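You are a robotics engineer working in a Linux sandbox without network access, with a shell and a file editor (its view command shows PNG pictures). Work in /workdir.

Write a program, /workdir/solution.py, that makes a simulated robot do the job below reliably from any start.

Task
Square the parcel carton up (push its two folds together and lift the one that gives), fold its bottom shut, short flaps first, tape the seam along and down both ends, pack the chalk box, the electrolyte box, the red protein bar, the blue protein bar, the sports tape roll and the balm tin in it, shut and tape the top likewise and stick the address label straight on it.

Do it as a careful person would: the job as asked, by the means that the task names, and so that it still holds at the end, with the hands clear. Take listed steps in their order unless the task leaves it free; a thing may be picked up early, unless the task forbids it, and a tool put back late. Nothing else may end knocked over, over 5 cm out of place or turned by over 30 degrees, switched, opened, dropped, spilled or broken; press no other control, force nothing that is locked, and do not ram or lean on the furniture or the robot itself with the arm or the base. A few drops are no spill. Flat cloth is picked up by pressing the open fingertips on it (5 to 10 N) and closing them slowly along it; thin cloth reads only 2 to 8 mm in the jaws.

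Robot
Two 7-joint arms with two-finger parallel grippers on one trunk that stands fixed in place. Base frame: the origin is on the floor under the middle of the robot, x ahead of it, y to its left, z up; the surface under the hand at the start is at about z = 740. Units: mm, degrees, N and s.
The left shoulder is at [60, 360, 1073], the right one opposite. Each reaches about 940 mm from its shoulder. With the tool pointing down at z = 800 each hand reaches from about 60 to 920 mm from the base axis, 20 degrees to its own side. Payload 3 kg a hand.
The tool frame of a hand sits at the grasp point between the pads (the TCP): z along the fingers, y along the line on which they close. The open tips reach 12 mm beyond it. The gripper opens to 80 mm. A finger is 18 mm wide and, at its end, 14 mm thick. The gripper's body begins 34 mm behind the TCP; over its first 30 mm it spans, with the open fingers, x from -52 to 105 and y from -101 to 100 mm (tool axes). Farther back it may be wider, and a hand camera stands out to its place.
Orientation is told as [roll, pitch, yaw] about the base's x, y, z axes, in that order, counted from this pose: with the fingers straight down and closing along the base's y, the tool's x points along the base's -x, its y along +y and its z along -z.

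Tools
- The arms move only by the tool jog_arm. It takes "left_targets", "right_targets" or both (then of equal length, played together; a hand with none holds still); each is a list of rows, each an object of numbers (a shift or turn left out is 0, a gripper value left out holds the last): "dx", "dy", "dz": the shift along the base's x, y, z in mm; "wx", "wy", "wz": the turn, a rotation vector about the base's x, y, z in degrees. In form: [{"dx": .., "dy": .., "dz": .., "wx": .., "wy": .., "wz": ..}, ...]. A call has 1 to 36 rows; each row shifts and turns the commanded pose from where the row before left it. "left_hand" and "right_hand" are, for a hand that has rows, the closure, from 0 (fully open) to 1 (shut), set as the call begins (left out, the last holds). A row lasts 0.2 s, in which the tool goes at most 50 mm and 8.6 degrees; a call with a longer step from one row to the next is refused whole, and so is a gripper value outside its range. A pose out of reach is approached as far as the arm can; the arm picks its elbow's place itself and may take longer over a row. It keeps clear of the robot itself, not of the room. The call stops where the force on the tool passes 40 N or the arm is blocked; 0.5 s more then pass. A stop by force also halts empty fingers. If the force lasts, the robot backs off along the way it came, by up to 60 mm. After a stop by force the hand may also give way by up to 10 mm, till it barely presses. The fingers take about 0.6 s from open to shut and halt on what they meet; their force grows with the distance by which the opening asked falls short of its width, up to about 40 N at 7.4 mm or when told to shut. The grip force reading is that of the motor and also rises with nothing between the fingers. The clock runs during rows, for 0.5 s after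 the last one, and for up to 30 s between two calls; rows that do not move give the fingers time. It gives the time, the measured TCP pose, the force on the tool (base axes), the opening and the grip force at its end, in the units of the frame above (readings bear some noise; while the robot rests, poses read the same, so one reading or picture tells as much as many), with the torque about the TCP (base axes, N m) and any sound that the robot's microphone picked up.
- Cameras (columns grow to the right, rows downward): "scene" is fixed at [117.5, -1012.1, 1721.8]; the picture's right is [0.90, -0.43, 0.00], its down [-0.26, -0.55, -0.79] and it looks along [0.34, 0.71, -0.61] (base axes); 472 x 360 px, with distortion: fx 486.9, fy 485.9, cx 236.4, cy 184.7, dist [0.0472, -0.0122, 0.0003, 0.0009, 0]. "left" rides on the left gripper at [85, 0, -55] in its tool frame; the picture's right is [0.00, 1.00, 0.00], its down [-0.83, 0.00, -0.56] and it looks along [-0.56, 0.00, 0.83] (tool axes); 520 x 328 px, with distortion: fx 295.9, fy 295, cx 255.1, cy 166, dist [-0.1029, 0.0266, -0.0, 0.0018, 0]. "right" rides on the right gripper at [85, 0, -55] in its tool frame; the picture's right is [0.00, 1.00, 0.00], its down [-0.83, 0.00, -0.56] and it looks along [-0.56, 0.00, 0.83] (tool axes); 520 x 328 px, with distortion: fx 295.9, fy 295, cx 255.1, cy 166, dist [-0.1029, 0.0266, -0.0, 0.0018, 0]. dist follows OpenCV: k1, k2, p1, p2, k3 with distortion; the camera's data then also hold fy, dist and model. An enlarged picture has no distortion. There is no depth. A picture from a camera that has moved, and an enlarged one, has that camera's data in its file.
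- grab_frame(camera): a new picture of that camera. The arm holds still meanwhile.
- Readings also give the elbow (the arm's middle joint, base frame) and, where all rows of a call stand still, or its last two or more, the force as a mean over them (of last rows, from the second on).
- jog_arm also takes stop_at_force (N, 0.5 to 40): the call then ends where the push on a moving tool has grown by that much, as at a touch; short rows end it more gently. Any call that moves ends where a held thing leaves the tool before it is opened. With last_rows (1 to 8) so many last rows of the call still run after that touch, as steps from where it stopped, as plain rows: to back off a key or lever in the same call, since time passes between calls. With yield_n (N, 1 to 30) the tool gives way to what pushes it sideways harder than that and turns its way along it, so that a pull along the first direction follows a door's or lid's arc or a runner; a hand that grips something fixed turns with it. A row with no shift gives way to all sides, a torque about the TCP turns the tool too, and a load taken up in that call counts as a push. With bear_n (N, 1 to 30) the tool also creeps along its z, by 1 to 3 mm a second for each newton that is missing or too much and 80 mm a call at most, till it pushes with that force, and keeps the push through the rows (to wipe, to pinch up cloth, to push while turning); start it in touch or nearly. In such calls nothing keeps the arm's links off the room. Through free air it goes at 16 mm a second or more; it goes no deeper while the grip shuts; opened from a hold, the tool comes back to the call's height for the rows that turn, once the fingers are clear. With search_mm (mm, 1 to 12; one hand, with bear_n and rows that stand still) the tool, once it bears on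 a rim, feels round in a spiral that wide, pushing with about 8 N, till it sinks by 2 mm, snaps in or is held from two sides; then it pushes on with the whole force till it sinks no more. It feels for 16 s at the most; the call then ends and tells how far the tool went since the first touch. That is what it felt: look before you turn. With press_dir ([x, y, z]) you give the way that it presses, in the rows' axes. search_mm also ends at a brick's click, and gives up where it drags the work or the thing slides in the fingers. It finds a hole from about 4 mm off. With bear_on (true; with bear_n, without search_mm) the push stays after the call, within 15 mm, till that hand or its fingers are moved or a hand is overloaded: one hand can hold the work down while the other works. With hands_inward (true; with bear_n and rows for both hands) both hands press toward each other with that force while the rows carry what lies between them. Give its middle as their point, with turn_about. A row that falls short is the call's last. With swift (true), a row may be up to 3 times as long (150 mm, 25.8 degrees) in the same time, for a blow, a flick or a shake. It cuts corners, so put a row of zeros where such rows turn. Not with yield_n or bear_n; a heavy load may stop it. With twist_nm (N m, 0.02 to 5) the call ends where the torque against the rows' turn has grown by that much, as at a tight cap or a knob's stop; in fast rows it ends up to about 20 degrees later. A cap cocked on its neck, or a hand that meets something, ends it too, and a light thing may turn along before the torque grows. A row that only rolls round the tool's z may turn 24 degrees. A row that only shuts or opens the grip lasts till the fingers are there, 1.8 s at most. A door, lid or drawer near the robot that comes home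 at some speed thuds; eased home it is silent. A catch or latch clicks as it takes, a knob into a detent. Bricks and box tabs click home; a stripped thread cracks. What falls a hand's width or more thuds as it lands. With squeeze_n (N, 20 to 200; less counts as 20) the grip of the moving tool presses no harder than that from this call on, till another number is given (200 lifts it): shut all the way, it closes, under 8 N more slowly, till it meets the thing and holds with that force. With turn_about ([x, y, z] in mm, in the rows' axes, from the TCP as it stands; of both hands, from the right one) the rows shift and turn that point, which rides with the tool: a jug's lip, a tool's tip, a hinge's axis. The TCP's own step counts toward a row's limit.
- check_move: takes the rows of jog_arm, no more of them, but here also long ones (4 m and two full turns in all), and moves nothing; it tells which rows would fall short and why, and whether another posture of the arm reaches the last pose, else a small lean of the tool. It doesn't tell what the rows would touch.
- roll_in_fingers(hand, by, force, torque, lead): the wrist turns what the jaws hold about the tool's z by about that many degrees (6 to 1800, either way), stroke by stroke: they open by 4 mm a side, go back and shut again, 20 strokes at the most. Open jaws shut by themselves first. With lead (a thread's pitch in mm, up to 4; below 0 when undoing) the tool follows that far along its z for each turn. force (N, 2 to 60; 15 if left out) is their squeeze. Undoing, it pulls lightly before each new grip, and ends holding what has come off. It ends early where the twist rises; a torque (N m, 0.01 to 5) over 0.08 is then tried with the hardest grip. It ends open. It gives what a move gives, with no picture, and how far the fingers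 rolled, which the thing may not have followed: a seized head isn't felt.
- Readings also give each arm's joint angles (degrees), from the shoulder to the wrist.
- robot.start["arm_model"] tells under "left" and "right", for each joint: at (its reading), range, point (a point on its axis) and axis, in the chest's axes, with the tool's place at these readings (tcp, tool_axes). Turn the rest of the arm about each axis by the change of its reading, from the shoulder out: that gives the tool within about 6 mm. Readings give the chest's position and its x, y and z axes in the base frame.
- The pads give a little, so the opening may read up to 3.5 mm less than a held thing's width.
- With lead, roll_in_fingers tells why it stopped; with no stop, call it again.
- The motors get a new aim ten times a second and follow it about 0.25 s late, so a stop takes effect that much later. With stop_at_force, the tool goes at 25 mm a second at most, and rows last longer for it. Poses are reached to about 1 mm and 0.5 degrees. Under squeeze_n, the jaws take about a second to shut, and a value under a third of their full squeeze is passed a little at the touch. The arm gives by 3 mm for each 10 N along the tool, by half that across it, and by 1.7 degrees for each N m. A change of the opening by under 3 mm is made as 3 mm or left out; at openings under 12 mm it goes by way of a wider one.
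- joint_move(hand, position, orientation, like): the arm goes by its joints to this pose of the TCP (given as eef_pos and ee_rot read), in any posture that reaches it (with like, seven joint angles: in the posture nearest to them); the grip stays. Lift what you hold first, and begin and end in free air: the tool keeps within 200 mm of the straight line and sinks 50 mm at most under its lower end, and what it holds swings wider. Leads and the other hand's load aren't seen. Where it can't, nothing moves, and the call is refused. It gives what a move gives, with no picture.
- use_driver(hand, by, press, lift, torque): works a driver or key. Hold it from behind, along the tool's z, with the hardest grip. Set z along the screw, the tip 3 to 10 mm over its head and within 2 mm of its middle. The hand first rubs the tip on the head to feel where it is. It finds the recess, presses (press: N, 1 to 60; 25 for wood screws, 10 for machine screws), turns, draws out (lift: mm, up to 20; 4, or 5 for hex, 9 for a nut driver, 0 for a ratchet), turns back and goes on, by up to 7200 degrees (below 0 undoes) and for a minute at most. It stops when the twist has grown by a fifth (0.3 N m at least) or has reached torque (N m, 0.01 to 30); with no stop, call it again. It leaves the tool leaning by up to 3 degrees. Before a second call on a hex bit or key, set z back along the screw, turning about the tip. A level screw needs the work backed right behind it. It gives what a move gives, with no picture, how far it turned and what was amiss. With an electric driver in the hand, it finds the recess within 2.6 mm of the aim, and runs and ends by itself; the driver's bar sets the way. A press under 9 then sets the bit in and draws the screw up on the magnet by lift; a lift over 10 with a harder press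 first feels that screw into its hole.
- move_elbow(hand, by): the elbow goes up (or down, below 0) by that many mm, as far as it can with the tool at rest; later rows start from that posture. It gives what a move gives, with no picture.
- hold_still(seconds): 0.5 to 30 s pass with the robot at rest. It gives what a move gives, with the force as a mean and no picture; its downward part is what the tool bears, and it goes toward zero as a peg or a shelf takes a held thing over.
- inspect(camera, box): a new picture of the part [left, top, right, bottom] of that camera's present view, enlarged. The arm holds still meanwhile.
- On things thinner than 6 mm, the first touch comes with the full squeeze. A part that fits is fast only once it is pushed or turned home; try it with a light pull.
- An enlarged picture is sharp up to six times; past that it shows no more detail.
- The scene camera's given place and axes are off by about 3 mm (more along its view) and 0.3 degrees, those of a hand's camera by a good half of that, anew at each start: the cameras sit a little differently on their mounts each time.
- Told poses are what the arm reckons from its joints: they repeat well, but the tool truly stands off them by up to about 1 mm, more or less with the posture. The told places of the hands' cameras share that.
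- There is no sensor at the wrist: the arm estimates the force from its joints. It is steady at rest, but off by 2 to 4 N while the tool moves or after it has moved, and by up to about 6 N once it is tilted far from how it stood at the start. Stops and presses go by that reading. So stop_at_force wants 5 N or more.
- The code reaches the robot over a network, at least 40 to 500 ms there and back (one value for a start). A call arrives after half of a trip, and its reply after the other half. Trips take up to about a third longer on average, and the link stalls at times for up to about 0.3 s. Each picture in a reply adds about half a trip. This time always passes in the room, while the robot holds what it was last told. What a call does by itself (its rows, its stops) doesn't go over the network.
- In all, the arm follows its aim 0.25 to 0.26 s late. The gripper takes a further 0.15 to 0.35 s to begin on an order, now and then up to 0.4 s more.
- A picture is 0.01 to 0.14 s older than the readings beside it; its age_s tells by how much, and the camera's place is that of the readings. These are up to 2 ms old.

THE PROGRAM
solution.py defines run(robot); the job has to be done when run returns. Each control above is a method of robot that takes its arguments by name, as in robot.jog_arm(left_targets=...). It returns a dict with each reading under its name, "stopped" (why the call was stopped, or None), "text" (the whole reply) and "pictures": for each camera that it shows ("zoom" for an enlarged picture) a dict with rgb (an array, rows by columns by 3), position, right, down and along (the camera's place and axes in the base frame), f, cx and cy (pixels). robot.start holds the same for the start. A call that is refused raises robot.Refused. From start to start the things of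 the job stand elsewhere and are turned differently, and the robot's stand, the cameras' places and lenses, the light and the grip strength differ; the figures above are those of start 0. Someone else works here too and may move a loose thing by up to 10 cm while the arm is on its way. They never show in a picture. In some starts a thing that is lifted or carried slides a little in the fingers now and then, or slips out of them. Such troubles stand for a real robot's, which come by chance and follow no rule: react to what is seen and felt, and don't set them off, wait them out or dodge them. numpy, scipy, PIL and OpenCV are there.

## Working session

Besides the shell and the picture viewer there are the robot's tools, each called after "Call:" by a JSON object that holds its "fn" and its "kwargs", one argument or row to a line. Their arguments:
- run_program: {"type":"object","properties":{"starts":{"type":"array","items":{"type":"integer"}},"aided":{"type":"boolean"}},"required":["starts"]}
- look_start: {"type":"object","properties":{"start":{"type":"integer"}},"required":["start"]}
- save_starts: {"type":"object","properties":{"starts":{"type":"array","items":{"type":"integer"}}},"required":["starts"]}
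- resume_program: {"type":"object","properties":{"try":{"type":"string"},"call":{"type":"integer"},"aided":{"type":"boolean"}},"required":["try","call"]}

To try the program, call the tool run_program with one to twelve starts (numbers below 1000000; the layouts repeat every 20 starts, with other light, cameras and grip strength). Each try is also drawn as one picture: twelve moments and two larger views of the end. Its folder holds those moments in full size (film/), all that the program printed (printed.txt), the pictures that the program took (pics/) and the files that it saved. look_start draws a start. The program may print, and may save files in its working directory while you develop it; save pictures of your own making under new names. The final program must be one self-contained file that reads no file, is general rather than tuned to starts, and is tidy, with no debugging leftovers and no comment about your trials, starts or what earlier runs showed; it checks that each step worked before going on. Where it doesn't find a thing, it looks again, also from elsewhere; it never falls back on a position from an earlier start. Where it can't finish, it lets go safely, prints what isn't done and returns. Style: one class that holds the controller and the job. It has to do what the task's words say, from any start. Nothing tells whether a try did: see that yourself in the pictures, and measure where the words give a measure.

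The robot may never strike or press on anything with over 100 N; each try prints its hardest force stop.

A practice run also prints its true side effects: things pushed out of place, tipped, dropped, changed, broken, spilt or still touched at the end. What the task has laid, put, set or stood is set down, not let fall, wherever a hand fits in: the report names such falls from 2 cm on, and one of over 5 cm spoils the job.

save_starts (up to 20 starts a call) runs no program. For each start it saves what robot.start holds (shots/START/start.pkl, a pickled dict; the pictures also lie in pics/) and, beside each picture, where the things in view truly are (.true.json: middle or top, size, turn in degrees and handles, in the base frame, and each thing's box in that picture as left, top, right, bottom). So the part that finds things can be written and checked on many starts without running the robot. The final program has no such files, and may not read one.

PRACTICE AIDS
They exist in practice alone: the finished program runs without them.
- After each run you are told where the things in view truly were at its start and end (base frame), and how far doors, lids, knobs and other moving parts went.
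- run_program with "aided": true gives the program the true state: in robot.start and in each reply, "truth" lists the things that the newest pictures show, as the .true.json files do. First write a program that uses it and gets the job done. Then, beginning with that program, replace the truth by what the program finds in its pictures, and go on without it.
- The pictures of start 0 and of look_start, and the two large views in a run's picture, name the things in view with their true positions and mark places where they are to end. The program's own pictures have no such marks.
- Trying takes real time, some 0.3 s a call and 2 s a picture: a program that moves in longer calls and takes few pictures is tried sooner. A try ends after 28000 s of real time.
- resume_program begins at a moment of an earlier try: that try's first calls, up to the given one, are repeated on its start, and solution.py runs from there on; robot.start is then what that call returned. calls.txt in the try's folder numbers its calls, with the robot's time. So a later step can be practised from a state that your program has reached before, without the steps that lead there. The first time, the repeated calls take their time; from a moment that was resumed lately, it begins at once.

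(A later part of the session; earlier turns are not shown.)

Call:
{"fn": "run_program", "kwargs": {
  "starts": [259,260,261,262,263,264,265,266,267,268,269,270]
}}

```text
start 259: the program ran to its end; ended at 1209 s after 612 calls; force stops 0; side effects: none; picture: runs/123_start259/film.png
truly, at the start (base frame, mm): parcel carton middle [531.0, 112.0, 742.0], turned -79.0 degrees; chalk box middle [749.0, 205.0, 757.0], turned -147.0 degrees; parcel carton inside top [488.0, 103.0, 828.0], turned -79.0 degrees; electrolyte box middle [423.0, 409.0, 753.0], turned 93.0 degrees; red protein bar middle [402.0, 268.0, 749.0], turned -124.0 degrees; blue protein bar middle [639.0, 383.0, 749.0], turned -178.0 degrees; balm tin middle [533.0, 442.0, 751.0], turned 87.0 degrees; address label middle [655.0, -490.0, 815.0], turned -85.0 degrees; parcel carton back bottom flap middle [473.0, -73.0, 752.0], turned to 0.0 degrees (shut 90.0, open 0.0); parcel carton back wall middle [565.0, -55.0, 752.0], turned to 178.0 degrees (shut 90.0, open 0.0); parcel carton back top flap middle [657.0, -36.0, 752.0], turned to 0.0 degrees (shut 90.0, open 0.0); parcel carton front bottom flap middle [439.0, 93.0, 742.0], turned to 0.0 degrees (shut 90.0, open 0.0); parcel carton left bottom flap middle [436.0, 129.0, 749.0], turned to 0.0 degrees (shut 90.0, open 0.0); parcel carton left wall middle [524.0, 146.0, 749.0], turned to 2.0 degrees (shut 90.0, open 0.0); parcel carton left top flap middle [612.0, 164.0, 749.0], turned to 0.0 degrees (shut 90.0, open 0.0); red tape gun middle [545.0, -326.0, 769.0], turned -4.0 degrees
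truly, at the end (base frame, mm): parcel carton middle [566.0, 1.0, 792.0], turned -63.0 degrees; address label middle [451.0, -57.0, 845.0], turned 27.0 degrees
truly, parts that move: parcel carton back bottom flap turns from 90 (shut) to 0 (open) degrees: 0 at the start, -2.1 to 90.3 on the way, 90 at the end; parcel carton back wall turns from 90 (shut) to 0 (open) degrees: 178 at the start, 47.4 to 178 on the way, 90.2 at the end; parcel carton back top flap turns from 90 (shut) to 0 (open) degrees: 0 at the start, -2.2 to 90.3 on the way, 90.2 at the end; parcel carton front bottom flap turns from 90 (shut) to 0 (open) degrees: 0 at the start, -2.5 to 90.3 on the way, 90 at the end; parcel carton left bottom flap turns from 90 (shut) to 0 (open) degrees: 0 at the start, 0 to 120.4 on the way, 89.7 at the end; parcel carton left wall turns from 90 (shut) to 0 (open) degrees: 2 at the start, 2 to 132.6 on the way, 89.8 at the end; parcel carton left top flap turns from 90 (shut) to 0 (open) degrees: 0 at the start, 0 to 119.9 on the way, 89.9 at the end; parcel carton front top flap turns from 90 (shut) to 0 (open) degrees: 0 at the start, -1.9 to 90.3 on the way, 90.2 at the end
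The parcel is packed, taped and labelled.

start 260: the program ran to its end; ended at 1325 s after 633 calls; force stops 0; side effects: none; picture: runs/123_start260/film.png
truly, at the start (base frame, mm): parcel carton middle [511.0, 104.0, 742.0], turned -73.0 degrees; chalk box middle [691.0, 191.0, 757.0], turned -91.0 degrees; parcel carton inside top [469.0, 91.0, 828.0], turned -73.0 degrees; electrolyte box middle [543.0, 334.0, 753.0], turned 51.0 degrees; red protein bar middle [706.0, 300.0, 749.0], turned -167.0 degrees; blue protein bar middle [786.0, 417.0, 749.0], turned -5.0 degrees; sports tape roll middle [580.0, 470.0, 752.0], turned 17.0 degrees; balm tin middle [642.0, 392.0, 751.0], turned 94.0 degrees; address label middle [665.0, -468.0, 815.0], turned -75.0 degrees; parcel carton back bottom flap middle [472.0, -86.0, 752.0], turned to 0.0 degrees (shut 90.0, open 0.0); parcel carton right bottom flap middle [486.0, -119.0, 745.0], turned to -0.0 degrees (shut 90.0, open 0.0); parcel carton back wall middle [562.0, -58.0, 752.0], turned to 178.0 degrees (shut 90.0, open 0.0); parcel carton back top flap middle [651.0, -31.0, 752.0], turned to 0.0 degrees (shut 90.0, open 0.0); parcel carton front bottom flap middle [422.0, 76.0, 742.0], turned to 0.0 degrees (shut 90.0, open 0.0); parcel carton left bottom flap middle [415.0, 111.0, 749.0], turned to 0.0 degrees (shut 90.0, open 0.0); parcel carton left wall middle [501.0, 137.0, 749.0], turned to 2.0 degrees (shut 90.0, open 0.0)
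truly, at the end (base frame, mm): parcel carton middle [614.0, 50.0, 792.0], turned -62.0 degrees; address label middle [496.0, -8.0, 845.0], turned 28.0 degrees; parcel carton left top flap middle [500.0, 80.0, 839.0], turned to 89.9 degrees (shut 90.0, open 0.0)
truly, parts that move: parcel carton back bottom flap turns from 90 (shut) to 0 (open) degrees: 0 at the start, -2.4 to 90.3 on the way, 90 at the end; parcel carton right bottom flap turns from 90 (shut) to 0 (open) degrees: -0 at the start, -0.1 to 118.5 on the way, 89.7 at the end; parcel carton back wall turns from 90 (shut) to 0 (open) degrees: 178 at the start, 47.5 to 178 on the way, 90.1 at the end; parcel carton back top flap turns from 90 (shut) to 0 (open) degrees: 0 at the start, -2.6 to 90.3 on the way, 90.2 at the end; parcel carton front bottom flap turns from 90 (shut) to 0 (open) degrees: 0 at the start, -2.6 to 90.3 on the way, 90 at the end; parcel carton left bottom flap turns from 90 (shut) to 0 (open) degrees: 0 at the start, -0.4 to 120.6 on the way, 89.7 at the end; parcel carton left wall turns from 90 (shut) to 0 (open) degrees: 2 at the start, 2 to 132.5 on the way, 89.9 at the end; parcel carton right wall turns from 90 (shut) to 0 (open) degrees: 2 at the start, 2 to 132.5 on the way, 89.9 at the end
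The parcel is packed, taped and labelled.

start 261: the program ran to its end; ended at 1312 s after 666 calls; force stops 0; side effects: none; picture: runs/123_start261/film.png
truly, at the start (base frame, mm): parcel carton middle [546.0, 3.0, 742.0], turned -90.0 degrees; chalk box middle [511.0, 180.0, 757.0], turned -9.0 degrees; parcel carton inside top [501.0, 3.0, 828.0], turned -90.0 degrees; electrolyte box middle [708.0, 193.0, 753.0], turned 92.0 degrees; red protein bar middle [404.0, 189.0, 749.0], turned 68.0 degrees; blue protein bar middle [753.0, 55.0, 749.0], turned 24.0 degrees; sports tape roll middle [513.0, 303.0, 752.0], turned 113.0 degrees; balm tin middle [510.0, 398.0, 751.0], turned 117.0 degrees; address label middle [661.0, -542.0, 815.0], turned -101.0 degrees; parcel carton back wall middle [545.0, -167.0, 752.0], turned to 178.0 degrees (shut 90.0, open 0.0); parcel carton back top flap middle [639.0, -167.0, 752.0], turned to 0.0 degrees (shut 90.0, open 0.0); parcel carton back bottom flap middle [451.0, -166.0, 752.0], turned to 0.0 degrees (shut 90.0, open 0.0); red tape gun middle [530.0, -363.0, 769.0], turned -13.0 degrees; parcel carton front top flap middle [639.0, 3.0, 742.0], turned to 0.0 degrees (shut 90.0, open 0.0); parcel carton left wall middle [546.0, 38.0, 749.0], turned to 2.0 degrees (shut 90.0, open 0.0); parcel carton left top flap middle [636.0, 38.0, 749.0], turned to 0.0 degrees (shut 90.0, open 0.0)
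truly, at the end (base frame, mm): parcel carton middle [599.0, -11.0, 792.0], turned -63.0 degrees; address label middle [483.0, -69.0, 845.0], turned 28.0 degrees
truly, parts that move: parcel carton back wall turns from 90 (shut) to 0 (open) degrees: 178 at the start, 47.1 to 178 on the way, 90.1 at the end; parcel carton back top flap turns from 90 (shut) to 0 (open) degrees: 0 at the start, -3.2 to 90.3 on the way, 90.2 at the end; parcel carton back bottom flap turns from 90 (shut) to 0 (open) degrees: 0 at the start, -2.3 to 90.3 on the way, 90 at the end; parcel carton front top flap turns from 90 (shut) to 0 (open) degrees: 0 at the start, -1.9 to 90.3 on the way, 90.2 at the end; parcel carton left wall turns from 90 (shut) to 0 (open) degrees: 2 at the start, 2 to 132.9 on the way, 89.9 at the end; parcel carton left top flap turns from 90 (shut) to 0 (open) degrees: 0 at the start, 0 to 119.7 on the way, 89.9 at the end; parcel carton left bottom flap turns from 90 (shut) to 0 (open) degrees: 0 at the start, -0.1 to 119.9 on the way, 89.7 at the end; parcel carton front bottom flap turns from 90 (shut) to 0 (open) degrees: 0 at the start, -2.1 to 90.3 on the way, 90 at the end
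Trouble in trying to pack the chalk box: stopped in row 5 (left hand): the held thing left the tool; the commanded pose is now the measured one
The parcel is packed, taped and labelled.

start 262: the program ran to its end; ended at 1115 s after 595 calls; force stops 0; side effects: none; picture: runs/123_start262/film.png
truly, at the start (base frame, mm): parcel carton middle [638.0, 65.0, 742.0], turned -90.0 degrees; chalk box middle [781.0, 230.0, 757.0], turned -137.0 degrees; parcel carton inside top [593.0, 65.0, 828.0], turned -90.0 degrees; electrolyte box middle [664.0, 394.0, 753.0], turned -116.0 degrees; red protein bar middle [500.0, 233.0, 749.0], turned -135.0 degrees; blue protein bar middle [462.0, 345.0, 749.0], turned 85.0 degrees; sports tape roll middle [777.0, 352.0, 752.0], turned -139.0 degrees; balm tin middle [608.0, 276.0, 751.0], turned 174.0 degrees; address label middle [713.0, -465.0, 815.0], turned -90.0 degrees; parcel carton back bottom flap middle [544.0, -105.0, 752.0], turned to 0.0 degrees (shut 90.0, open 0.0); parcel carton right bottom flap middle [548.0, -140.0, 745.0], turned to -0.0 degrees (shut 90.0, open 0.0); parcel carton back wall middle [638.0, -105.0, 752.0], turned to 178.0 degrees (shut 90.0, open 0.0); parcel carton front bottom flap middle [544.0, 65.0, 742.0], turned to 0.0 degrees (shut 90.0, open 0.0); parcel carton left bottom flap middle [548.0, 100.0, 749.0], turned to 0.0 degrees (shut 90.0, open 0.0); parcel carton left wall middle [638.0, 100.0, 749.0], turned to 2.0 degrees (shut 90.0, open 0.0); parcel carton back top flap middle [732.0, -105.0, 752.0], turned to 0.0 degrees (shut 90.0, open 0.0)
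truly, at the end (base frame, mm): parcel carton middle [664.0, 19.0, 792.0], turned -63.0 degrees; address label middle [548.0, -38.0, 845.0], turned 28.0 degrees
truly, parts that move: parcel carton back bottom flap turns from 90 (shut) to 0 (open) degrees: 0 at the start, -2.1 to 90.3 on the way, 90 at the end; parcel carton right bottom flap turns from 90 (shut) to 0 (open) degrees: -0 at the start, -0 to 119.7 on the way, 89.7 at the end; parcel carton back wall turns from 90 (shut) to 0 (open) degrees: 178 at the start, 47.3 to 178 on the way, 90.1 at the end; parcel carton front bottom flap turns from 90 (shut) to 0 (open) degrees: 0 at the start, -2 to 90.3 on the way, 90 at the end; parcel carton left bottom flap turns from 90 (shut) to 0 (open) degrees: 0 at the start, -0.1 to 120.3 on the way, 89.7 at the end; parcel carton left wall turns from 90 (shut) to 0 (open) degrees: 2 at the start, 2 to 132.7 on the way, 89.9 at the end; parcel carton back top flap turns from 90 (shut) to 0 (open) degrees: 0 at the start, -2.3 to 90.3 on the way, 90.2 at the end; parcel carton right wall turns from 90 (shut) to 0 (open) degrees: 2 at the start, 2 to 132.7 on the way, 89.9 at the end
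The parcel is packed, taped and labelled.

start 263: the program ran to its end; ended at 1357 s after 610 calls; force stops 0; side effects: none; picture: runs/123_start263/film.png
truly, at the start (base frame, mm): parcel carton middle [602.0, 20.0, 742.0], turned -81.0 degrees; chalk box middle [758.0, 235.0, 757.0], turned 157.0 degrees; parcel carton inside top [558.0, 13.0, 828.0], turned -81.0 degrees; electrolyte box middle [404.0, 171.0, 753.0], turned -87.0 degrees; red protein bar middle [363.0, 53.0, 749.0], turned -101.0 degrees; blue protein bar middle [512.0, 212.0, 749.0], turned 79.0 degrees; sports tape roll middle [477.0, 374.0, 752.0], turned 87.0 degrees; balm tin middle [560.0, 391.0, 751.0], turned 105.0 degrees; address label middle [640.0, -514.0, 815.0], turned -85.0 degrees; leaflet middle [878.0, -144.0, 873.0], turned -84.0 degrees; parcel carton back top flap middle [721.0, -134.0, 752.0], turned to 0.0 degrees (shut 90.0, open 0.0); parcel carton back wall middle [628.0, -148.0, 752.0], turned to 178.0 degrees (shut 90.0, open 0.0); parcel carton back bottom flap middle [535.0, -162.0, 752.0], turned to 0.0 degrees (shut 90.0, open 0.0); parcel carton front top flap middle [695.0, 34.0, 742.0], turned to 0.0 degrees (shut 90.0, open 0.0); red tape gun middle [586.0, -333.0, 769.0], turned -7.0 degrees; parcel carton left top flap middle [685.0, 68.0, 749.0], turned to 0.0 degrees (shut 90.0, open 0.0)
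truly, at the end (base frame, mm): parcel carton middle [604.0, -9.0, 792.0], turned -63.0 degrees; address label middle [489.0, -68.0, 845.0], turned 27.0 degrees
truly, parts that move: parcel carton back top flap turns from 90 (shut) to 0 (open) degrees: 0 at the start, -1.9 to 90.3 on the way, 90.2 at the end; parcel carton back wall turns from 90 (shut) to 0 (open) degrees: 178 at the start, 47.5 to 178 on the way, 90.1 at the end; parcel carton back bottom flap turns from 90 (shut) to 0 (open) degrees: 0 at the start, -2.2 to 90.3 on the way, 90 at the end; parcel carton front top flap turns from 90 (shut) to 0 (open) degrees: 0 at the start, -2.7 to 90.3 on the way, 90.2 at the end; parcel carton left top flap turns from 90 (shut) to 0 (open) degrees: 0 at the start, 0 to 120.1 on the way, 89.9 at the end; parcel carton left bottom flap turns from 90 (shut) to 0 (open) degrees: 0 at the start, 0 to 120.4 on the way, 89.7 at the end; parcel carton front bottom flap turns from 90 (shut) to 0 (open) degrees: 0 at the start, -1.9 to 90.3 on the way, 90 at the end; parcel carton left wall turns from 90 (shut) to 0 (open) degrees: 2 at the start, 2 to 132.5 on the way, 89.9 at the end
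The parcel is packed, taped and labelled.

start 264: the program ran to its end; ended at 1378 s after 609 calls; force stops 0; side effects: none; picture: runs/123_start264/film.png
truly, at the start (base frame, mm): parcel carton middle [488.0, 65.0, 742.0], turned -90.0 degrees; chalk box middle [519.0, 475.0, 757.0], turned 150.0 degrees; parcel carton inside top [443.0, 65.0, 828.0], turned -90.0 degrees; electrolyte box middle [626.0, 402.0, 753.0], turned -99.0 degrees; red protein bar middle [570.0, 239.0, 749.0], turned -102.0 degrees; blue protein bar middle [410.0, 431.0, 749.0], turned -109.0 degrees; sports tape roll middle [677.0, 268.0, 752.0], turned -38.0 degrees; balm tin middle [513.0, 369.0, 751.0], turned -104.0 degrees; address label middle [563.0, -465.0, 815.0], turned -90.0 degrees; parcel carton back wall middle [488.0, -105.0, 752.0], turned to 178.0 degrees (shut 90.0, open 0.0); parcel carton back bottom flap middle [394.0, -105.0, 752.0], turned to 0.0 degrees (shut 90.0, open 0.0); parcel carton right wall middle [488.0, -140.0, 745.0], turned to 2.0 degrees (shut 90.0, open 0.0); parcel carton back top flap middle [582.0, -105.0, 752.0], turned to 0.0 degrees (shut 90.0, open 0.0); parcel carton right bottom flap middle [398.0, -140.0, 745.0], turned to -0.0 degrees (shut 90.0, open 0.0); parcel carton left wall middle [488.0, 100.0, 749.0], turned to 2.0 degrees (shut 90.0, open 0.0); parcel carton front bottom flap middle [394.0, 65.0, 742.0], turned to 0.0 degrees (shut 90.0, open 0.0)
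truly, at the end (base frame, mm): parcel carton middle [605.0, 5.0, 792.0], turned -63.0 degrees; address label middle [489.0, -53.0, 845.0], turned 27.0 degrees
truly, parts that move: parcel carton back wall turns from 90 (shut) to 0 (open) degrees: 178 at the start, 47 to 178 on the way, 90.1 at the end; parcel carton back bottom flap turns from 90 (shut) to 0 (open) degrees: 0 at the start, -1.9 to 90.3 on the way, 90 at the end; parcel carton right wall turns from 90 (shut) to 0 (open) degrees: 2 at the start, 2 to 133 on the way, 89.9 at the end; parcel carton back top flap turns from 90 (shut) to 0 (open) degrees: 0 at the start, -2 to 90.3 on the way, 90.2 at the end; parcel carton right bottom flap turns from 90 (shut) to 0 (open) degrees: -0 at the start, -0 to 120.2 on the way, 89.7 at the end; parcel carton left wall turns from 90 (shut) to 0 (open) degrees: 2 at the start, 2 to 133 on the way, 89.9 at the end; parcel carton front bottom flap turns from 90 (shut) to 0 (open) degrees: 0 at the start, -2 to 90.3 on the way, 90 at the end; parcel carton right top flap turns from 90 (shut) to 0 (open) degrees: -0 at the start, -0 to 120.5 on the way, 90 at the end
The parcel is packed, taped and labelled.

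start 265: the program ran to its end; ended at 1217 s after 591 calls; force stops 0; side effects: none; picture: runs/123_start265/film.png
truly, at the start (base frame, mm): parcel carton middle [620.0, 30.0, 742.0], turned -96.0 degrees; chalk box middle [808.0, 213.0, 757.0], turned 80.0 degrees; parcel carton inside top [575.0, 35.0, 828.0], turned -96.0 degrees; electrolyte box middle [537.0, 422.0, 753.0], turned -69.0 degrees; red protein bar middle [535.0, 228.0, 749.0], turned 115.0 degrees; blue protein bar middle [708.0, 267.0, 749.0], turned -101.0 degrees; sports tape roll middle [645.0, 424.0, 752.0], turned -83.0 degrees; balm tin middle [726.0, 390.0, 751.0], turned 159.0 degrees; address label middle [633.0, -514.0, 815.0], turned -107.0 degrees; parcel carton back bottom flap middle [508.0, -129.0, 752.0], turned to 0.0 degrees (shut 90.0, open 0.0); parcel carton back wall middle [602.0, -139.0, 752.0], turned to 178.0 degrees (shut 90.0, open 0.0); parcel carton right bottom flap middle [509.0, -164.0, 745.0], turned to -0.0 degrees (shut 90.0, open 0.0); parcel carton right wall middle [598.0, -174.0, 745.0], turned to 2.0 degrees (shut 90.0, open 0.0); parcel carton back top flap middle [695.0, -149.0, 752.0], turned to 0.0 degrees (shut 90.0, open 0.0); parcel carton right top flap middle [687.0, -183.0, 745.0], turned to -0.0 degrees (shut 90.0, open 0.0); red tape gun middle [683.0, -349.0, 769.0], turned 0.0 degrees
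truly, at the end (base frame, mm): parcel carton middle [670.0, 5.0, 792.0], turned -62.0 degrees; address label middle [554.0, -56.0, 845.0], turned 29.0 degrees
truly, parts that move: parcel carton back bottom flap turns from 90 (shut) to 0 (open) degrees: 0 at the start, -2.1 to 90.3 on the way, 90 at the end; parcel carton back wall turns from 90 (shut) to 0 (open) degrees: 178 at the start, 46.4 to 178 on the way, 90.1 at the end; parcel carton right bottom flap turns from 90 (shut) to 0 (open) degrees: -0 at the start, -0.1 to 119.2 on the way, 89.7 at the end; parcel carton right wall turns from 90 (shut) to 0 (open) degrees: 2 at the start, 2 to 133.6 on the way, 89.9 at the end; parcel carton back top flap turns from 90 (shut) to 0 (open) degrees: 0 at the start, -1.6 to 90.3 on the way, 90.2 at the end; parcel carton right top flap turns from 90 (shut) to 0 (open) degrees: -0 at the start, -0 to 120.4 on the way, 89.9 at the end; parcel carton left wall turns from 90 (shut) to 0 (open) degrees: 2 at the start, 2 to 133.6 on the way, 89.9 at the end; parcel carton front top flap turns from 90 (shut) to 0 (open) degrees: 0 at the start, -2.6 to 90.3 on the way, 90.2 at the end
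The parcel is packed, taped and labelled.

start 266: the program ran to its end; ended at 1422 s after 730 calls; force stops 0; side effects: none; picture: runs/123_start266/film.png
truly, at the start (base frame, mm): parcel carton middle [438.0, 65.0, 742.0], turned -90.0 degrees; chalk box middle [661.0, 186.0, 757.0], turned 110.0 degrees; parcel carton inside top [393.0, 65.0, 828.0], turned -90.0 degrees; electrolyte box middle [588.0, 417.0, 753.0], turned 66.0 degrees; red protein bar middle [304.0, 367.0, 749.0], turned 71.0 degrees; blue protein bar middle [439.0, 227.0, 749.0], turned 19.0 degrees; sports tape roll middle [598.0, 275.0, 752.0], turned 23.0 degrees; balm tin middle [440.0, 392.0, 751.0], turned -114.0 degrees; address label middle [513.0, -465.0, 815.0], turned -90.0 degrees; leaflet middle [807.0, -25.0, 873.0], turned -90.0 degrees; parcel carton back top flap middle [532.0, -105.0, 752.0], turned to 0.0 degrees (shut 90.0, open 0.0); parcel carton right top flap middle [528.0, -140.0, 745.0], turned to -0.0 degrees (shut 90.0, open 0.0); parcel carton back wall middle [438.0, -105.0, 752.0], turned to 178.0 degrees (shut 90.0, open 0.0); parcel carton right wall middle [438.0, -140.0, 745.0], turned to 2.0 degrees (shut 90.0, open 0.0); parcel carton front top flap middle [532.0, 65.0, 742.0], turned to 0.0 degrees (shut 90.0, open 0.0); red tape gun middle [437.0, -306.0, 769.0], turned 2.0 degrees
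truly, at the end (base frame, mm): parcel carton middle [557.0, -6.0, 792.0], turned -61.0 degrees; address label middle [442.0, -68.0, 845.0], turned 29.0 degrees
truly, parts that move: parcel carton back top flap turns from 90 (shut) to 0 (open) degrees: 0 at the start, -1.7 to 90.3 on the way, 90.2 at the end; parcel carton right top flap turns from 90 (shut) to 0 (open) degrees: -0 at the start, -0 to 120.3 on the way, 89.9 at the end; parcel carton back wall turns from 90 (shut) to 0 (open) degrees: 178 at the start, 46.7 to 178 on the way, 90.1 at the end; parcel carton right wall turns from 90 (shut) to 0 (open) degrees: 2 at the start, 2 to 133.3 on the way, 89.9 at the end; parcel carton front top flap turns from 90 (shut) to 0 (open) degrees: 0 at the start, -1.9 to 90.3 on the way, 90.2 at the end; parcel carton right bottom flap turns from 90 (shut) to 0 (open) degrees: -0 at the start, -0.5 to 120.4 on the way, 89.7 at the end; parcel carton back bottom flap turns from 90 (shut) to 0 (open) degrees: 0 at the start, -2.2 to 90.3 on the way, 90 at the end; parcel carton left wall turns from 90 (shut) to 0 (open) degrees: 2 at the start, 2 to 133.3 on the way, 89.9 at the end
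Trouble in trying to make room: stopped in row 7 (right hand): the held thing left the tool; the commanded pose is now the measured one
Trouble in trying to pack the electrolyte box: stopped (left hand): the held thing left the tool; the commanded pose is now the measured one
The parcel is packed, taped and labelled.

start 267: the program ran to its end; ended at 1457 s after 723 calls; force stops 1, the hardest at 40 N; side effects: none; picture: runs/123_start267/film.png
truly, at the start (base frame, mm): parcel carton middle [456.0, 113.0, 742.0], turned -87.0 degrees; chalk box middle [623.0, 224.0, 757.0], turned 122.0 degrees; parcel carton inside top [411.0, 110.0, 828.0], turned -87.0 degrees; electrolyte box middle [390.0, 329.0, 753.0], turned 46.0 degrees; red protein bar middle [302.0, 433.0, 749.0], turned 143.0 degrees; blue protein bar middle [395.0, 511.0, 749.0], turned -84.0 degrees; sports tape roll middle [633.0, 379.0, 752.0], turned -94.0 degrees; balm tin middle [520.0, 412.0, 751.0], turned -19.0 degrees; address label middle [458.0, -406.0, 815.0], turned -94.0 degrees; parcel carton left wall middle [454.0, 148.0, 749.0], turned to 2.0 degrees (shut 90.0, open 0.0); parcel carton back wall middle [465.0, -57.0, 752.0], turned to 178.0 degrees (shut 90.0, open 0.0); parcel carton front top flap middle [549.0, 118.0, 742.0], turned to 0.0 degrees (shut 90.0, open 0.0); parcel carton left top flap middle [544.0, 152.0, 749.0], turned to 0.0 degrees (shut 90.0, open 0.0); parcel carton back top flap middle [558.0, -52.0, 752.0], turned to 0.0 degrees (shut 90.0, open 0.0); parcel carton front bottom flap middle [362.0, 107.0, 742.0], turned to 0.0 degrees (shut 90.0, open 0.0); parcel carton left bottom flap middle [364.0, 143.0, 749.0], turned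 to 0.0 degrees (shut 90.0, open 0.0)
truly, at the end (base frame, mm): parcel carton middle [570.0, 48.0, 792.0], turned -62.0 degrees; address label middle [455.0, -12.0, 845.0], turned 27.0 degrees; parcel carton left top flap middle [457.0, 77.0, 839.0], turned to 89.9 degrees (shut 90.0, open 0.0)
truly, parts that move: parcel carton left wall turns from 90 (shut) to 0 (open) degrees: 2 at the start, 2 to 132.4 on the way, 89.9 at the end; parcel carton back wall turns from 90 (shut) to 0 (open) degrees: 178 at the start, 47.6 to 178 on the way, 90.1 at the end; parcel carton front top flap turns from 90 (shut) to 0 (open) degrees: 0 at the start, -1.5 to 90.3 on the way, 90.2 at the end; parcel carton left top flap turns from 90 (shut) to 0 (open) degrees: 0 at the start, 0 to 120.5 on the way, 89.9 at the end; parcel carton back top flap turns from 90 (shut) to 0 (open) degrees: 0 at the start, -2.5 to 90.3 on the way, 90.2 at the end; parcel carton front bottom flap turns from 90 (shut) to 0 (open) degrees: 0 at the start, -2.2 to 90.3 on the way, 90 at the end; parcel carton left bottom flap turns from 90 (shut) to 0 (open) degrees: 0 at the start, 0 to 120.5 on the way, 89.7 at the end; parcel carton right wall turns from 90 (shut) to 0 (open) degrees: 2 at the start, 2 to 132.4 on the way, 89.9 at the end
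Trouble in trying to pack the red protein bar: stopped (left hand): the held thing left the tool; the commanded pose is now the measured one
Trouble in trying to stick the label on: stopped in row 4 (left hand): the force on the tool passed its limit at 40 N (the readings are from after the stop); the commanded pose is now the measured one
The parcel is packed, taped and labelled.

start 268: the program ran to its end; ended at 1136 s after 592 calls; force stops 0; side effects: none; picture: runs/123_start268/film.png
truly, at the start (base frame, mm): parcel carton middle [661.0, 30.0, 742.0], turned -117.0 degrees; chalk box middle [561.0, 460.0, 757.0], turned -175.0 degrees; parcel carton inside top [621.0, 50.0, 828.0], turned -117.0 degrees; electrolyte box middle [722.0, 309.0, 753.0], turned 175.0 degrees; red protein bar middle [549.0, 341.0, 749.0], turned 23.0 degrees; blue protein bar middle [822.0, 171.0, 749.0], turned -81.0 degrees; sports tape roll middle [732.0, 475.0, 752.0], turned 108.0 degrees; balm tin middle [500.0, 251.0, 751.0], turned -15.0 degrees; address label middle [794.0, -465.0, 815.0], turned -93.0 degrees; parcel carton back top flap middle [667.0, -164.0, 752.0], turned to 0.0 degrees (shut 90.0, open 0.0); parcel carton back wall middle [584.0, -121.0, 752.0], turned to 178.0 degrees (shut 90.0, open 0.0); parcel carton right top flap middle [648.0, -193.0, 745.0], turned to -0.0 degrees (shut 90.0, open 0.0); parcel carton right wall middle [568.0, -153.0, 745.0], turned to 2.0 degrees (shut 90.0, open 0.0); parcel carton front top flap middle [744.0, -12.0, 742.0], turned to 0.0 degrees (shut 90.0, open 0.0); red tape gun middle [680.0, -312.0, 769.0], turned 0.0 degrees; parcel carton left top flap middle [757.0, 21.0, 749.0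], turned to 0.0 degrees (shut 90.0, open 0.0)
truly, at the end (base frame, mm): parcel carton middle [665.0, -6.0, 792.0], turned -62.0 degrees; address label middle [550.0, -69.0, 845.0], turned 29.0 degrees
truly, parts that move: parcel carton back top flap turns from 90 (shut) to 0 (open) degrees: 0 at the start, -2.7 to 90.3 on the way, 90.2 at the end; parcel carton back wall turns from 90 (shut) to 0 (open) degrees: 178 at the start, 47 to 178 on the way, 90.1 at the end; parcel carton right top flap turns from 90 (shut) to 0 (open) degrees: -0 at the start, -0 to 120.3 on the way, 89.9 at the end; parcel carton right wall turns from 90 (shut) to 0 (open) degrees: 2 at the start, 2 to 133 on the way, 89.9 at the end; parcel carton front top flap turns from 90 (shut) to 0 (open) degrees: 0 at the start, -1.6 to 90.3 on the way, 90.2 at the end; parcel carton left top flap turns from 90 (shut) to 0 (open) degrees: 0 at the start, 0 to 120.1 on the way, 89.9 at the end; parcel carton left wall turns from 90 (shut) to 0 (open) degrees: 2 at the start, 2 to 133 on the way, 89.9 at the end; parcel carton left bottom flap turns from 90 (shut) to 0 (open) degrees: 0 at the start, 0 to 120 on the way, 89.7 at the end
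The parcel is packed, taped and labelled.

start 269: the program ran to its end; ended at 1385 s after 747 calls; force stops 0; side effects: balm tin on the floor; picture: runs/123_start269/film.png
truly, at the start (base frame, mm): parcel carton middle [438.0, 115.0, 742.0], turned -90.0 degrees; chalk box middle [640.0, 169.0, 757.0], turned 108.0 degrees; parcel carton inside top [393.0, 115.0, 828.0], turned -90.0 degrees; electrolyte box middle [589.0, 455.0, 753.0], turned 145.0 degrees; red protein bar middle [308.0, 375.0, 749.0], turned 122.0 degrees; blue protein bar middle [417.0, 302.0, 749.0], turned -99.0 degrees; sports tape roll middle [390.0, 461.0, 752.0], turned 96.0 degrees; balm tin middle [529.0, 316.0, 751.0], turned -11.0 degrees; address label middle [513.0, -415.0, 815.0], turned -90.0 degrees; leaflet middle [807.0, 25.0, 873.0], turned -90.0 degrees; parcel carton back top flap middle [532.0, -55.0, 752.0], turned to 0.0 degrees (shut 90.0, open 0.0); parcel carton front top flap middle [532.0, 115.0, 742.0], turned to 0.0 degrees (shut 90.0, open 0.0); parcel carton left top flap middle [528.0, 150.0, 749.0], turned to 0.0 degrees (shut 90.0, open 0.0); parcel carton back wall middle [438.0, -55.0, 752.0], turned to 178.0 degrees (shut 90.0, open 0.0); parcel carton right wall middle [438.0, -90.0, 745.0], turned to 2.0 degrees (shut 90.0, open 0.0); parcel carton left wall middle [438.0, 150.0, 749.0], turned to 2.0 degrees (shut 90.0, open 0.0)
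truly, at the end (base frame, mm): parcel carton middle [570.0, 4.0, 792.0], turned -62.0 degrees; chalk box middle [536.0, -14.0, 761.0], turned -150.0 degrees; electrolyte box middle [460.0, -54.0, 757.0], turned 28.0 degrees; blue protein bar middle [461.0, -55.0, 798.0], turned -152.0 degrees; sports tape roll middle [535.0, -16.0, 790.0], turned 127.0 degrees; address label middle [513.0, -415.0, 815.0], turned -90.0 degrees; parcel carton left top flap middle [435.0, 70.0, 882.0], turned to 0.3 degrees (shut 90.0, open 0.0); parcel carton back top flap middle [417.0, -78.0, 886.0], turned to 1.2 degrees (shut 90.0, open 0.0); parcel carton right top flap middle [551.0, -144.0, 882.0], turned to 0.2 degrees (shut 90.0, open 0.0)
truly, parts that move: parcel carton back top flap turns from 90 (shut) to 0 (open) degrees: 0 at the start, -0.1 to 2.4 on the way, 1.2 at the end; parcel carton front top flap turns from 90 (shut) to 0 (open) degrees: 0 at the start, -1.5 to 0.1 on the way, -1.5 at the end; parcel carton left top flap turns from 90 (shut) to 0 (open) degrees: 0 at the start, 0 to 0.3 on the way, 0.3 at the end; parcel carton back wall turns from 90 (shut) to 0 (open) degrees: 178 at the start, 46.5 to 178 on the way, 90.1 at the end; parcel carton right wall turns from 90 (shut) to 0 (open) degrees: 2 at the start, 2 to 133.5 on the way, 89.9 at the end; parcel carton left wall turns from 90 (shut) to 0 (open) degrees: 2 at the start, 2 to 133.5 on the way, 89.9 at the end; parcel carton right top flap turns from 90 (shut) to 0 (open) degrees: -0 at the start, -0 to 0.3 on the way, 0.2 at the end; parcel carton right bottom flap turns from 90 (shut) to 0 (open) degrees: -0 at the start, -0.7 to 120.1 on the way, 89.9 at the end
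Trouble in trying to make room: stopped in row 6 (right hand): the held thing left the tool; the commanded pose is now the measured one
Trouble in trying to pack the balm tin: stopped (left hand): the held thing left the tool; the commanded pose is now the measured one
Trouble in trying to pack the balm tin: the balm tin is not to be found
Trouble in trying to pack the balm tin: the balm tin is not to be found
Trouble in trying to pack the balm tin: the balm tin is not to be found
Trouble in trying to pack the balm tin: the balm tin is not to be found
Trouble in trying to pack the balm tin: the balm tin is not to be found
Not done: pack the balm tin, fold the top shut, tape the top, take the label, stick the label on, put the tape gun back.

start 270: the program ran to its end; ended at 1240 s after 650 calls; force stops 0; side effects: none; picture: runs/123_start270/film.png
truly, at the start (base frame, mm): parcel carton middle [588.0, 15.0, 742.0], turned -90.0 degrees; chalk box middle [784.0, 39.0, 757.0], turned 159.0 degrees; parcel carton inside top [543.0, 15.0, 828.0], turned -90.0 degrees; electrolyte box middle [683.0, 218.0, 753.0], turned -129.0 degrees; red protein bar middle [449.0, 349.0, 749.0], turned 103.0 degrees; blue protein bar middle [548.0, 220.0, 749.0], turned -94.0 degrees; sports tape roll middle [573.0, 413.0, 752.0], turned -169.0 degrees; balm tin middle [742.0, 323.0, 751.0], turned -67.0 degrees; address label middle [663.0, -515.0, 815.0], turned -90.0 degrees; parcel carton back bottom flap middle [494.0, -155.0, 752.0], turned to 0.0 degrees (shut 90.0, open 0.0); parcel carton back wall middle [588.0, -155.0, 752.0], turned to 178.0 degrees (shut 90.0, open 0.0); parcel carton right bottom flap middle [498.0, -190.0, 745.0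], turned to -0.0 degrees (shut 90.0, open 0.0); parcel carton front bottom flap middle [494.0, 15.0, 742.0], turned to 0.0 degrees (shut 90.0, open 0.0); parcel carton left bottom flap middle [498.0, 50.0, 749.0], turned to 0.0 degrees (shut 90.0, open 0.0); parcel carton left wall middle [588.0, 50.0, 749.0], turned to 2.0 degrees (shut 90.0, open 0.0); parcel carton back top flap middle [682.0, -155.0, 752.0], turned to 0.0 degrees (shut 90.0, open 0.0)
truly, at the end (base frame, mm): parcel carton middle [619.0, -13.0, 792.0], turned -62.0 degrees; address label middle [504.0, -72.0, 845.0], turned 28.0 degrees
truly, parts that move: parcel carton back bottom flap turns from 90 (shut) to 0 (open) degrees: 0 at the start, -2.4 to 90.3 on the way, 90 at the end; parcel carton back wall turns from 90 (shut) to 0 (open) degrees: 178 at the start, 46.9 to 178 on the way, 90.1 at the end; parcel carton right bottom flap turns from 90 (shut) to 0 (open) degrees: -0 at the start, -0 to 119.9 on the way, 89.7 at the end; parcel carton front bottom flap turns from 90 (shut) to 0 (open) degrees: 0 at the start, -1.9 to 90.3 on the way, 90 at the end; parcel carton left bottom flap turns from 90 (shut) to 0 (open) degrees: 0 at the start, 0 to 120.3 on the way, 89.7 at the end; parcel carton left wall turns from 90 (shut) to 0 (open) degrees: 2 at the start, 2 to 133.1 on the way, 89.9 at the end; parcel carton back top flap turns from 90 (shut) to 0 (open) degrees: 0 at the start, -2.9 to 90.3 on the way, 90.2 at the end; parcel carton left top flap turns from 90 (shut) to 0 (open) degrees: 0 at the start, 0 to 119.9 on the way, 89.9 at the end
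Trouble in trying to pack the sports tape roll: stopped (left hand): the held thing left the tool; the commanded pose is now the measured one
The parcel is packed, taped and labelled.
```

```bash
cd /workdir; python3 dev/tails101.py 123 259 260 261 262 263 264 265 266 267 268 269 270; ls runs/123_start267 runs/123_start267/pics | head -20; tail -50 runs/123_start267/calls.txt
```

```text
259 q=0.97 off=[2. 0. 2.] tails=[65, 62] | q=0.97 off=[ 1. -1.  2.] tails=[99, 99]
260 q=0.97 off=[0. 3. 1.] tails=[62, 63] | q=0.97 off=[-1.  1.  0.] tails=[99, 99]
261 q=0.97 off=[2. 2. 1.] tails=[62, 61] | q=0.97 off=[1. 1. 1.] tails=[99, 99]
262 q=0.97 off=[1. 3. 2.] tails=[64, 62] | q=0.97 off=[2. 1. 1.] tails=[99, 99]
263 q=0.97 off=[2. 1. 2.] tails=[63, 61] | q=0.97 off=[ 2. -1.  1.] tails=[99, 99]
264 q=0.97 off=[2. 2. 1.] tails=[64, 65] | q=0.97 off=[1. 1. 1.] tails=[99, 99]
265 q=0.97 off=[0. 2. 1.] tails=[63, 62] | q=0.97 off=[1. 0. 1.] tails=[99, 99]
266 q=0.97 off=[1. 2. 1.] tails=[63, 61] | q=0.97 off=[1. 1. 1.] tails=[99, 99]
267 q=0.97 off=[ 1.  2. -0.] tails=[64, 64] | q=0.96 off=[-1. -0. -0.] tails=[99, 99]
268 q=0.97 off=[1. 3. 1.] tails=[63, 62] | q=0.97 off=[1. 1. 1.] tails=[99, 99]
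269 q=0.97 off=[3. 5. 1.] tails=[61, 62]
270 q=0.97 off=[1. 4. 1.] tails=[64, 63] | q=0.97 off=[1. 3. 1.] tails=[99, 99]
runs/123_start267:
calls.txt
film
film.png
pics
printed.txt
solution.py

runs/123_start267/pics:
000_left.json
000_left.png
000_right.json
000_right.png
000_scene.json
000_scene.png
002_left.json
002_left.png
003_right.json
003_right.png
006_left.json
671 1344.2 s jog_arm
672 1348.7 s jog_arm
673 1348.8 s grab_frame
674 1350.8 s jog_arm
675 1353.8 s joint_move
676 1356.1 s joint_move
677 1356.9 s jog_arm
678 1359.1 s joint_move
679 1360.0 s jog_arm
680 1360.1 s grab_frame
681 1364.6 s jog_arm
682 1366.6 s jog_arm
683 1368.5 s jog_arm
684 1370.3 s jog_arm
685 1373.1 s jog_arm
686 1374.5 s jog_arm
687 1375.8 s jog_arm
688 1383.4 s jog_arm
689 1385.5 s jog_arm
690 1393.1 s jog_arm
691 1395.4 s jog_arm
692 1396.7 s jog_arm
693 1398.6 s jog_arm
694 1400.4 s jog_arm
695 1402.1 s jog_arm
696 1403.9 s jog_arm
697 1405.8 s jog_arm
698 1407.4 s jog_arm
699 1410.7 s joint_move
700 1411.5 s jog_arm
701 1414.1 s joint_move
702 1415.0 s jog_arm
703 1416.8 s jog_arm
704 1419.2 s joint_move
705 1420.1 s jog_arm
706 1420.2 s grab_frame
707 1422.7 s jog_arm
708 1430.4 s jog_arm
709 1432.4 s jog_arm
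710 1440.1 s jog_arm
711 1442.1 s jog_arm
712 1449.8 s jog_arm
713 1451.2 s jog_arm
714 1453.8 s joint_move
715 1454.6 s jog_arm
716 1455.5 s jog_arm
717 1455.6 s grab_frame
718 1456.0 s grab_frame
719 1456.3 s grab_frame
720 1456.6 s grab_frame
```

View /workdir/runs/123_start267/film.png

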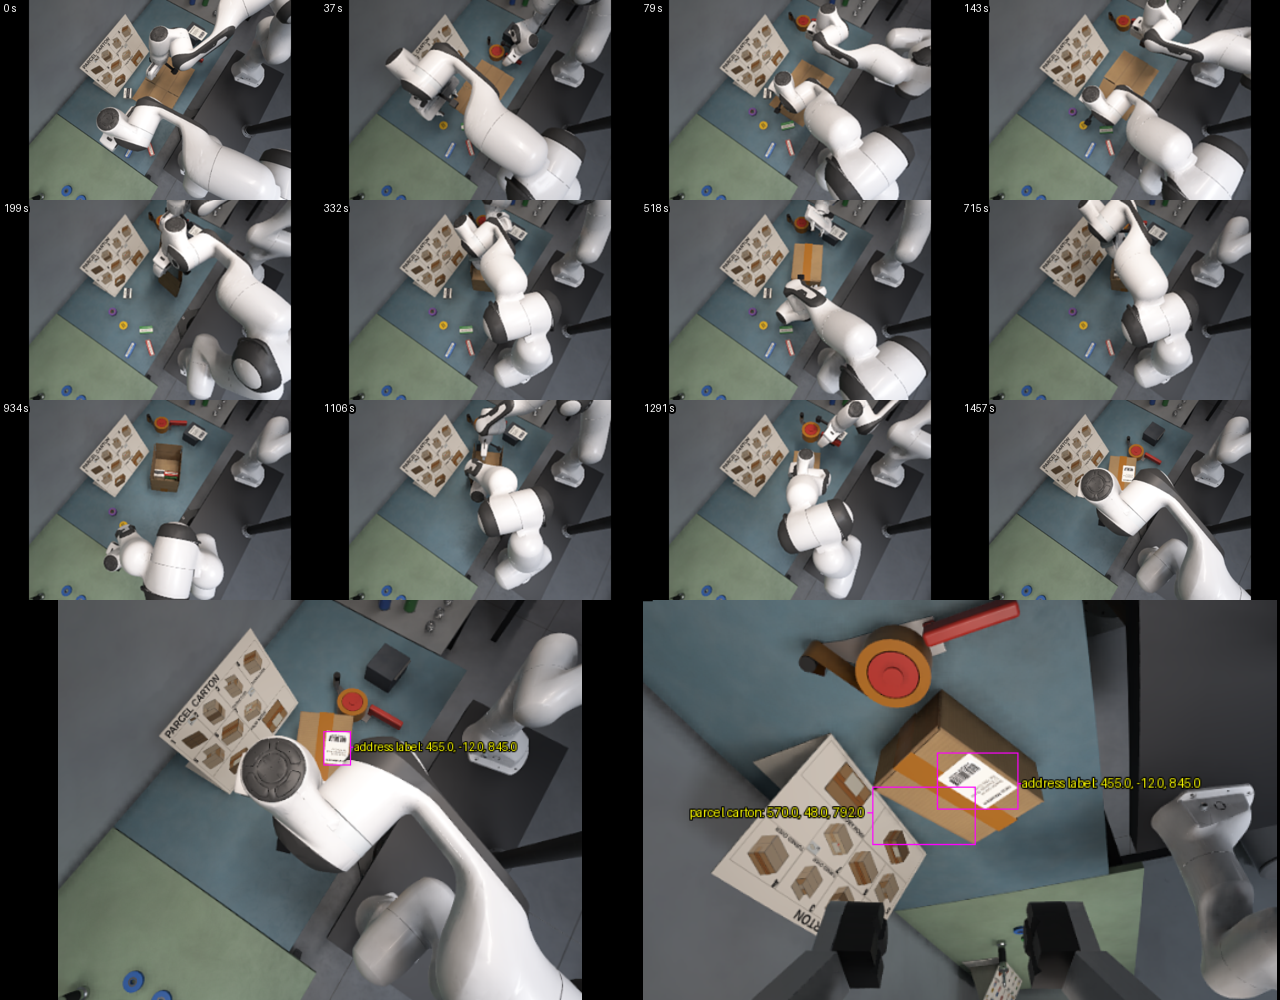

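```bash
cd /workdir && grep -n "def take_label" solution.py; sed -n "$(grep -n 'def take_label' solution.py | cut -d: -f1),\$p" solution.py
```

```text
1902:    def take_label(self):
    def take_label(self):
        """Scoops the label's free end up with the lower finger, pinches it and lifts it off the feeder."""
        def grasp(side, skew):
            tool = frame(d * cos(54) - Z * sin(54), Z * side) @ rot(Y, skew)
            return centre - d * 35 + Z * 76.5 - tool[:, 2] * 12, tool

        def way(how):
            return [shifted(grasp(*how), by) for by in (Z * 65 - d * 24, -d * 24, 0, Z * 19 + d * 5, Z * 110)]

        def merit(how):
            return (min(15, self.plan("right", way(how))[0]) - abs(how[1]) / 5
                    + min(10, self.hand_room("right", way(how)[1], 36, "label")))

        self.set_jaws("right", 36)
        centre, d, _ = self.place("label")
        how = max([(side, skew) for side in (1, -1) for skew in (0, 20, -20)], key=merit)
        for centre, d, _ in self.sightings("label", "right"):
            self.swing("right", way(how))
        self.move(right=way(how)[1], step=20)
        self.move(right=way(how)[2:4], step=4)
        self.set_jaws("right", 0)
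        self.move(right=way(how)[4], step=5)
        left_over = share(self.look("right"), THINGS["label"].shape(), self.poses["label"], "white")
        if left_over > 0.5:
            raise Trouble("it stays on the feeder")
        self.loads["right"] = Load("label", self.poses["label"], grasp(*how), block(50, 50, 20, 110), 0)

    def stick_label(self):
        """Lays the label on the near flap, along the seam, presses it down all over and sees that it lies straight."""
        def hold(height):
            """The label's far end stays in place, while the hand steepens to keep its body off the carton's edge."""
            back, pitch = np.interp(height, heights, [97, 95.5, 85, 73.5]), np.interp(height, heights, [54, 50, 44, 40])
            load = self.loads["right"]
            tool = rot(far, 54 - pitch) @ rot(Z, heading(s) - load.seat[2]) @ load.grip[1]
            return middle + s * (62 - back) + Z * height + 12 * (s * cos(pitch) - Z * sin(pitch) - tool[:, 2]), tool

        def dab(along, height):
            return middle + s * along + Z * (14.9 + height), lean(-s, 30)

        heights = (44, 53, 71, 85)
        self.set_jaws("left", 30)
        for _ in range(4):
            seat, (centre, s, far) = self.poses["carton"], self.place("carton")
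            middle = centre - far * 43.5 + Z * UPRIGHT
            if "right" in self.loads:
                self.swing("right", [hold(130), hold(heights[-1]), hold(heights[0])])
            self.swing("left", [dab(130, 90), dab(45, 0), dab(-50, 0)])
            if self.sight("carton", [self.look("left")]) and self.is_at("carton", seat):
                break
            self.watch()
        else:
            raise Trouble("the carton does not stay in one place")
        self.poses["carton"] = seat     # one close view tells that it has stayed, but two tell its yaw better
        if "right" in self.loads:
            self.move(right=[hold(h) for h in reversed(heights)], step=6)
            self.move(left=dab(42, 15))
            self.move(left=dab(42, -3), step=3)
            self.release("right", 16)
            self.nudge("right", -s * 30 + Z * 10, step=3)
            self.nudge("right", -s * 60 + Z * 80)
        for opening in (4, 30, 50):
            self.move(left=[dab(45, 8)] * 3, jaws=dict(left=opening), step=20)
            self.move(left=[dab(along, h) for along in np.linspace(45, -50, 7) for h in (5, 1, -3, -3, 5)], step=20)
        self.nudge("left", Z * 100 + s * 40)
        self.watch()
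        quality, pose = fit([self.look(h) for h in HANDS], STUCK_LABEL, vec(*middle[:2], heading(s)))
        if quality < 0.8 or abs(wrap(pose[2] - self.poses["carton"][2], 180)) > 6:
            raise Trouble("it does not lie flat and straight")


def run(robot):
    Packer(robot).run()
```

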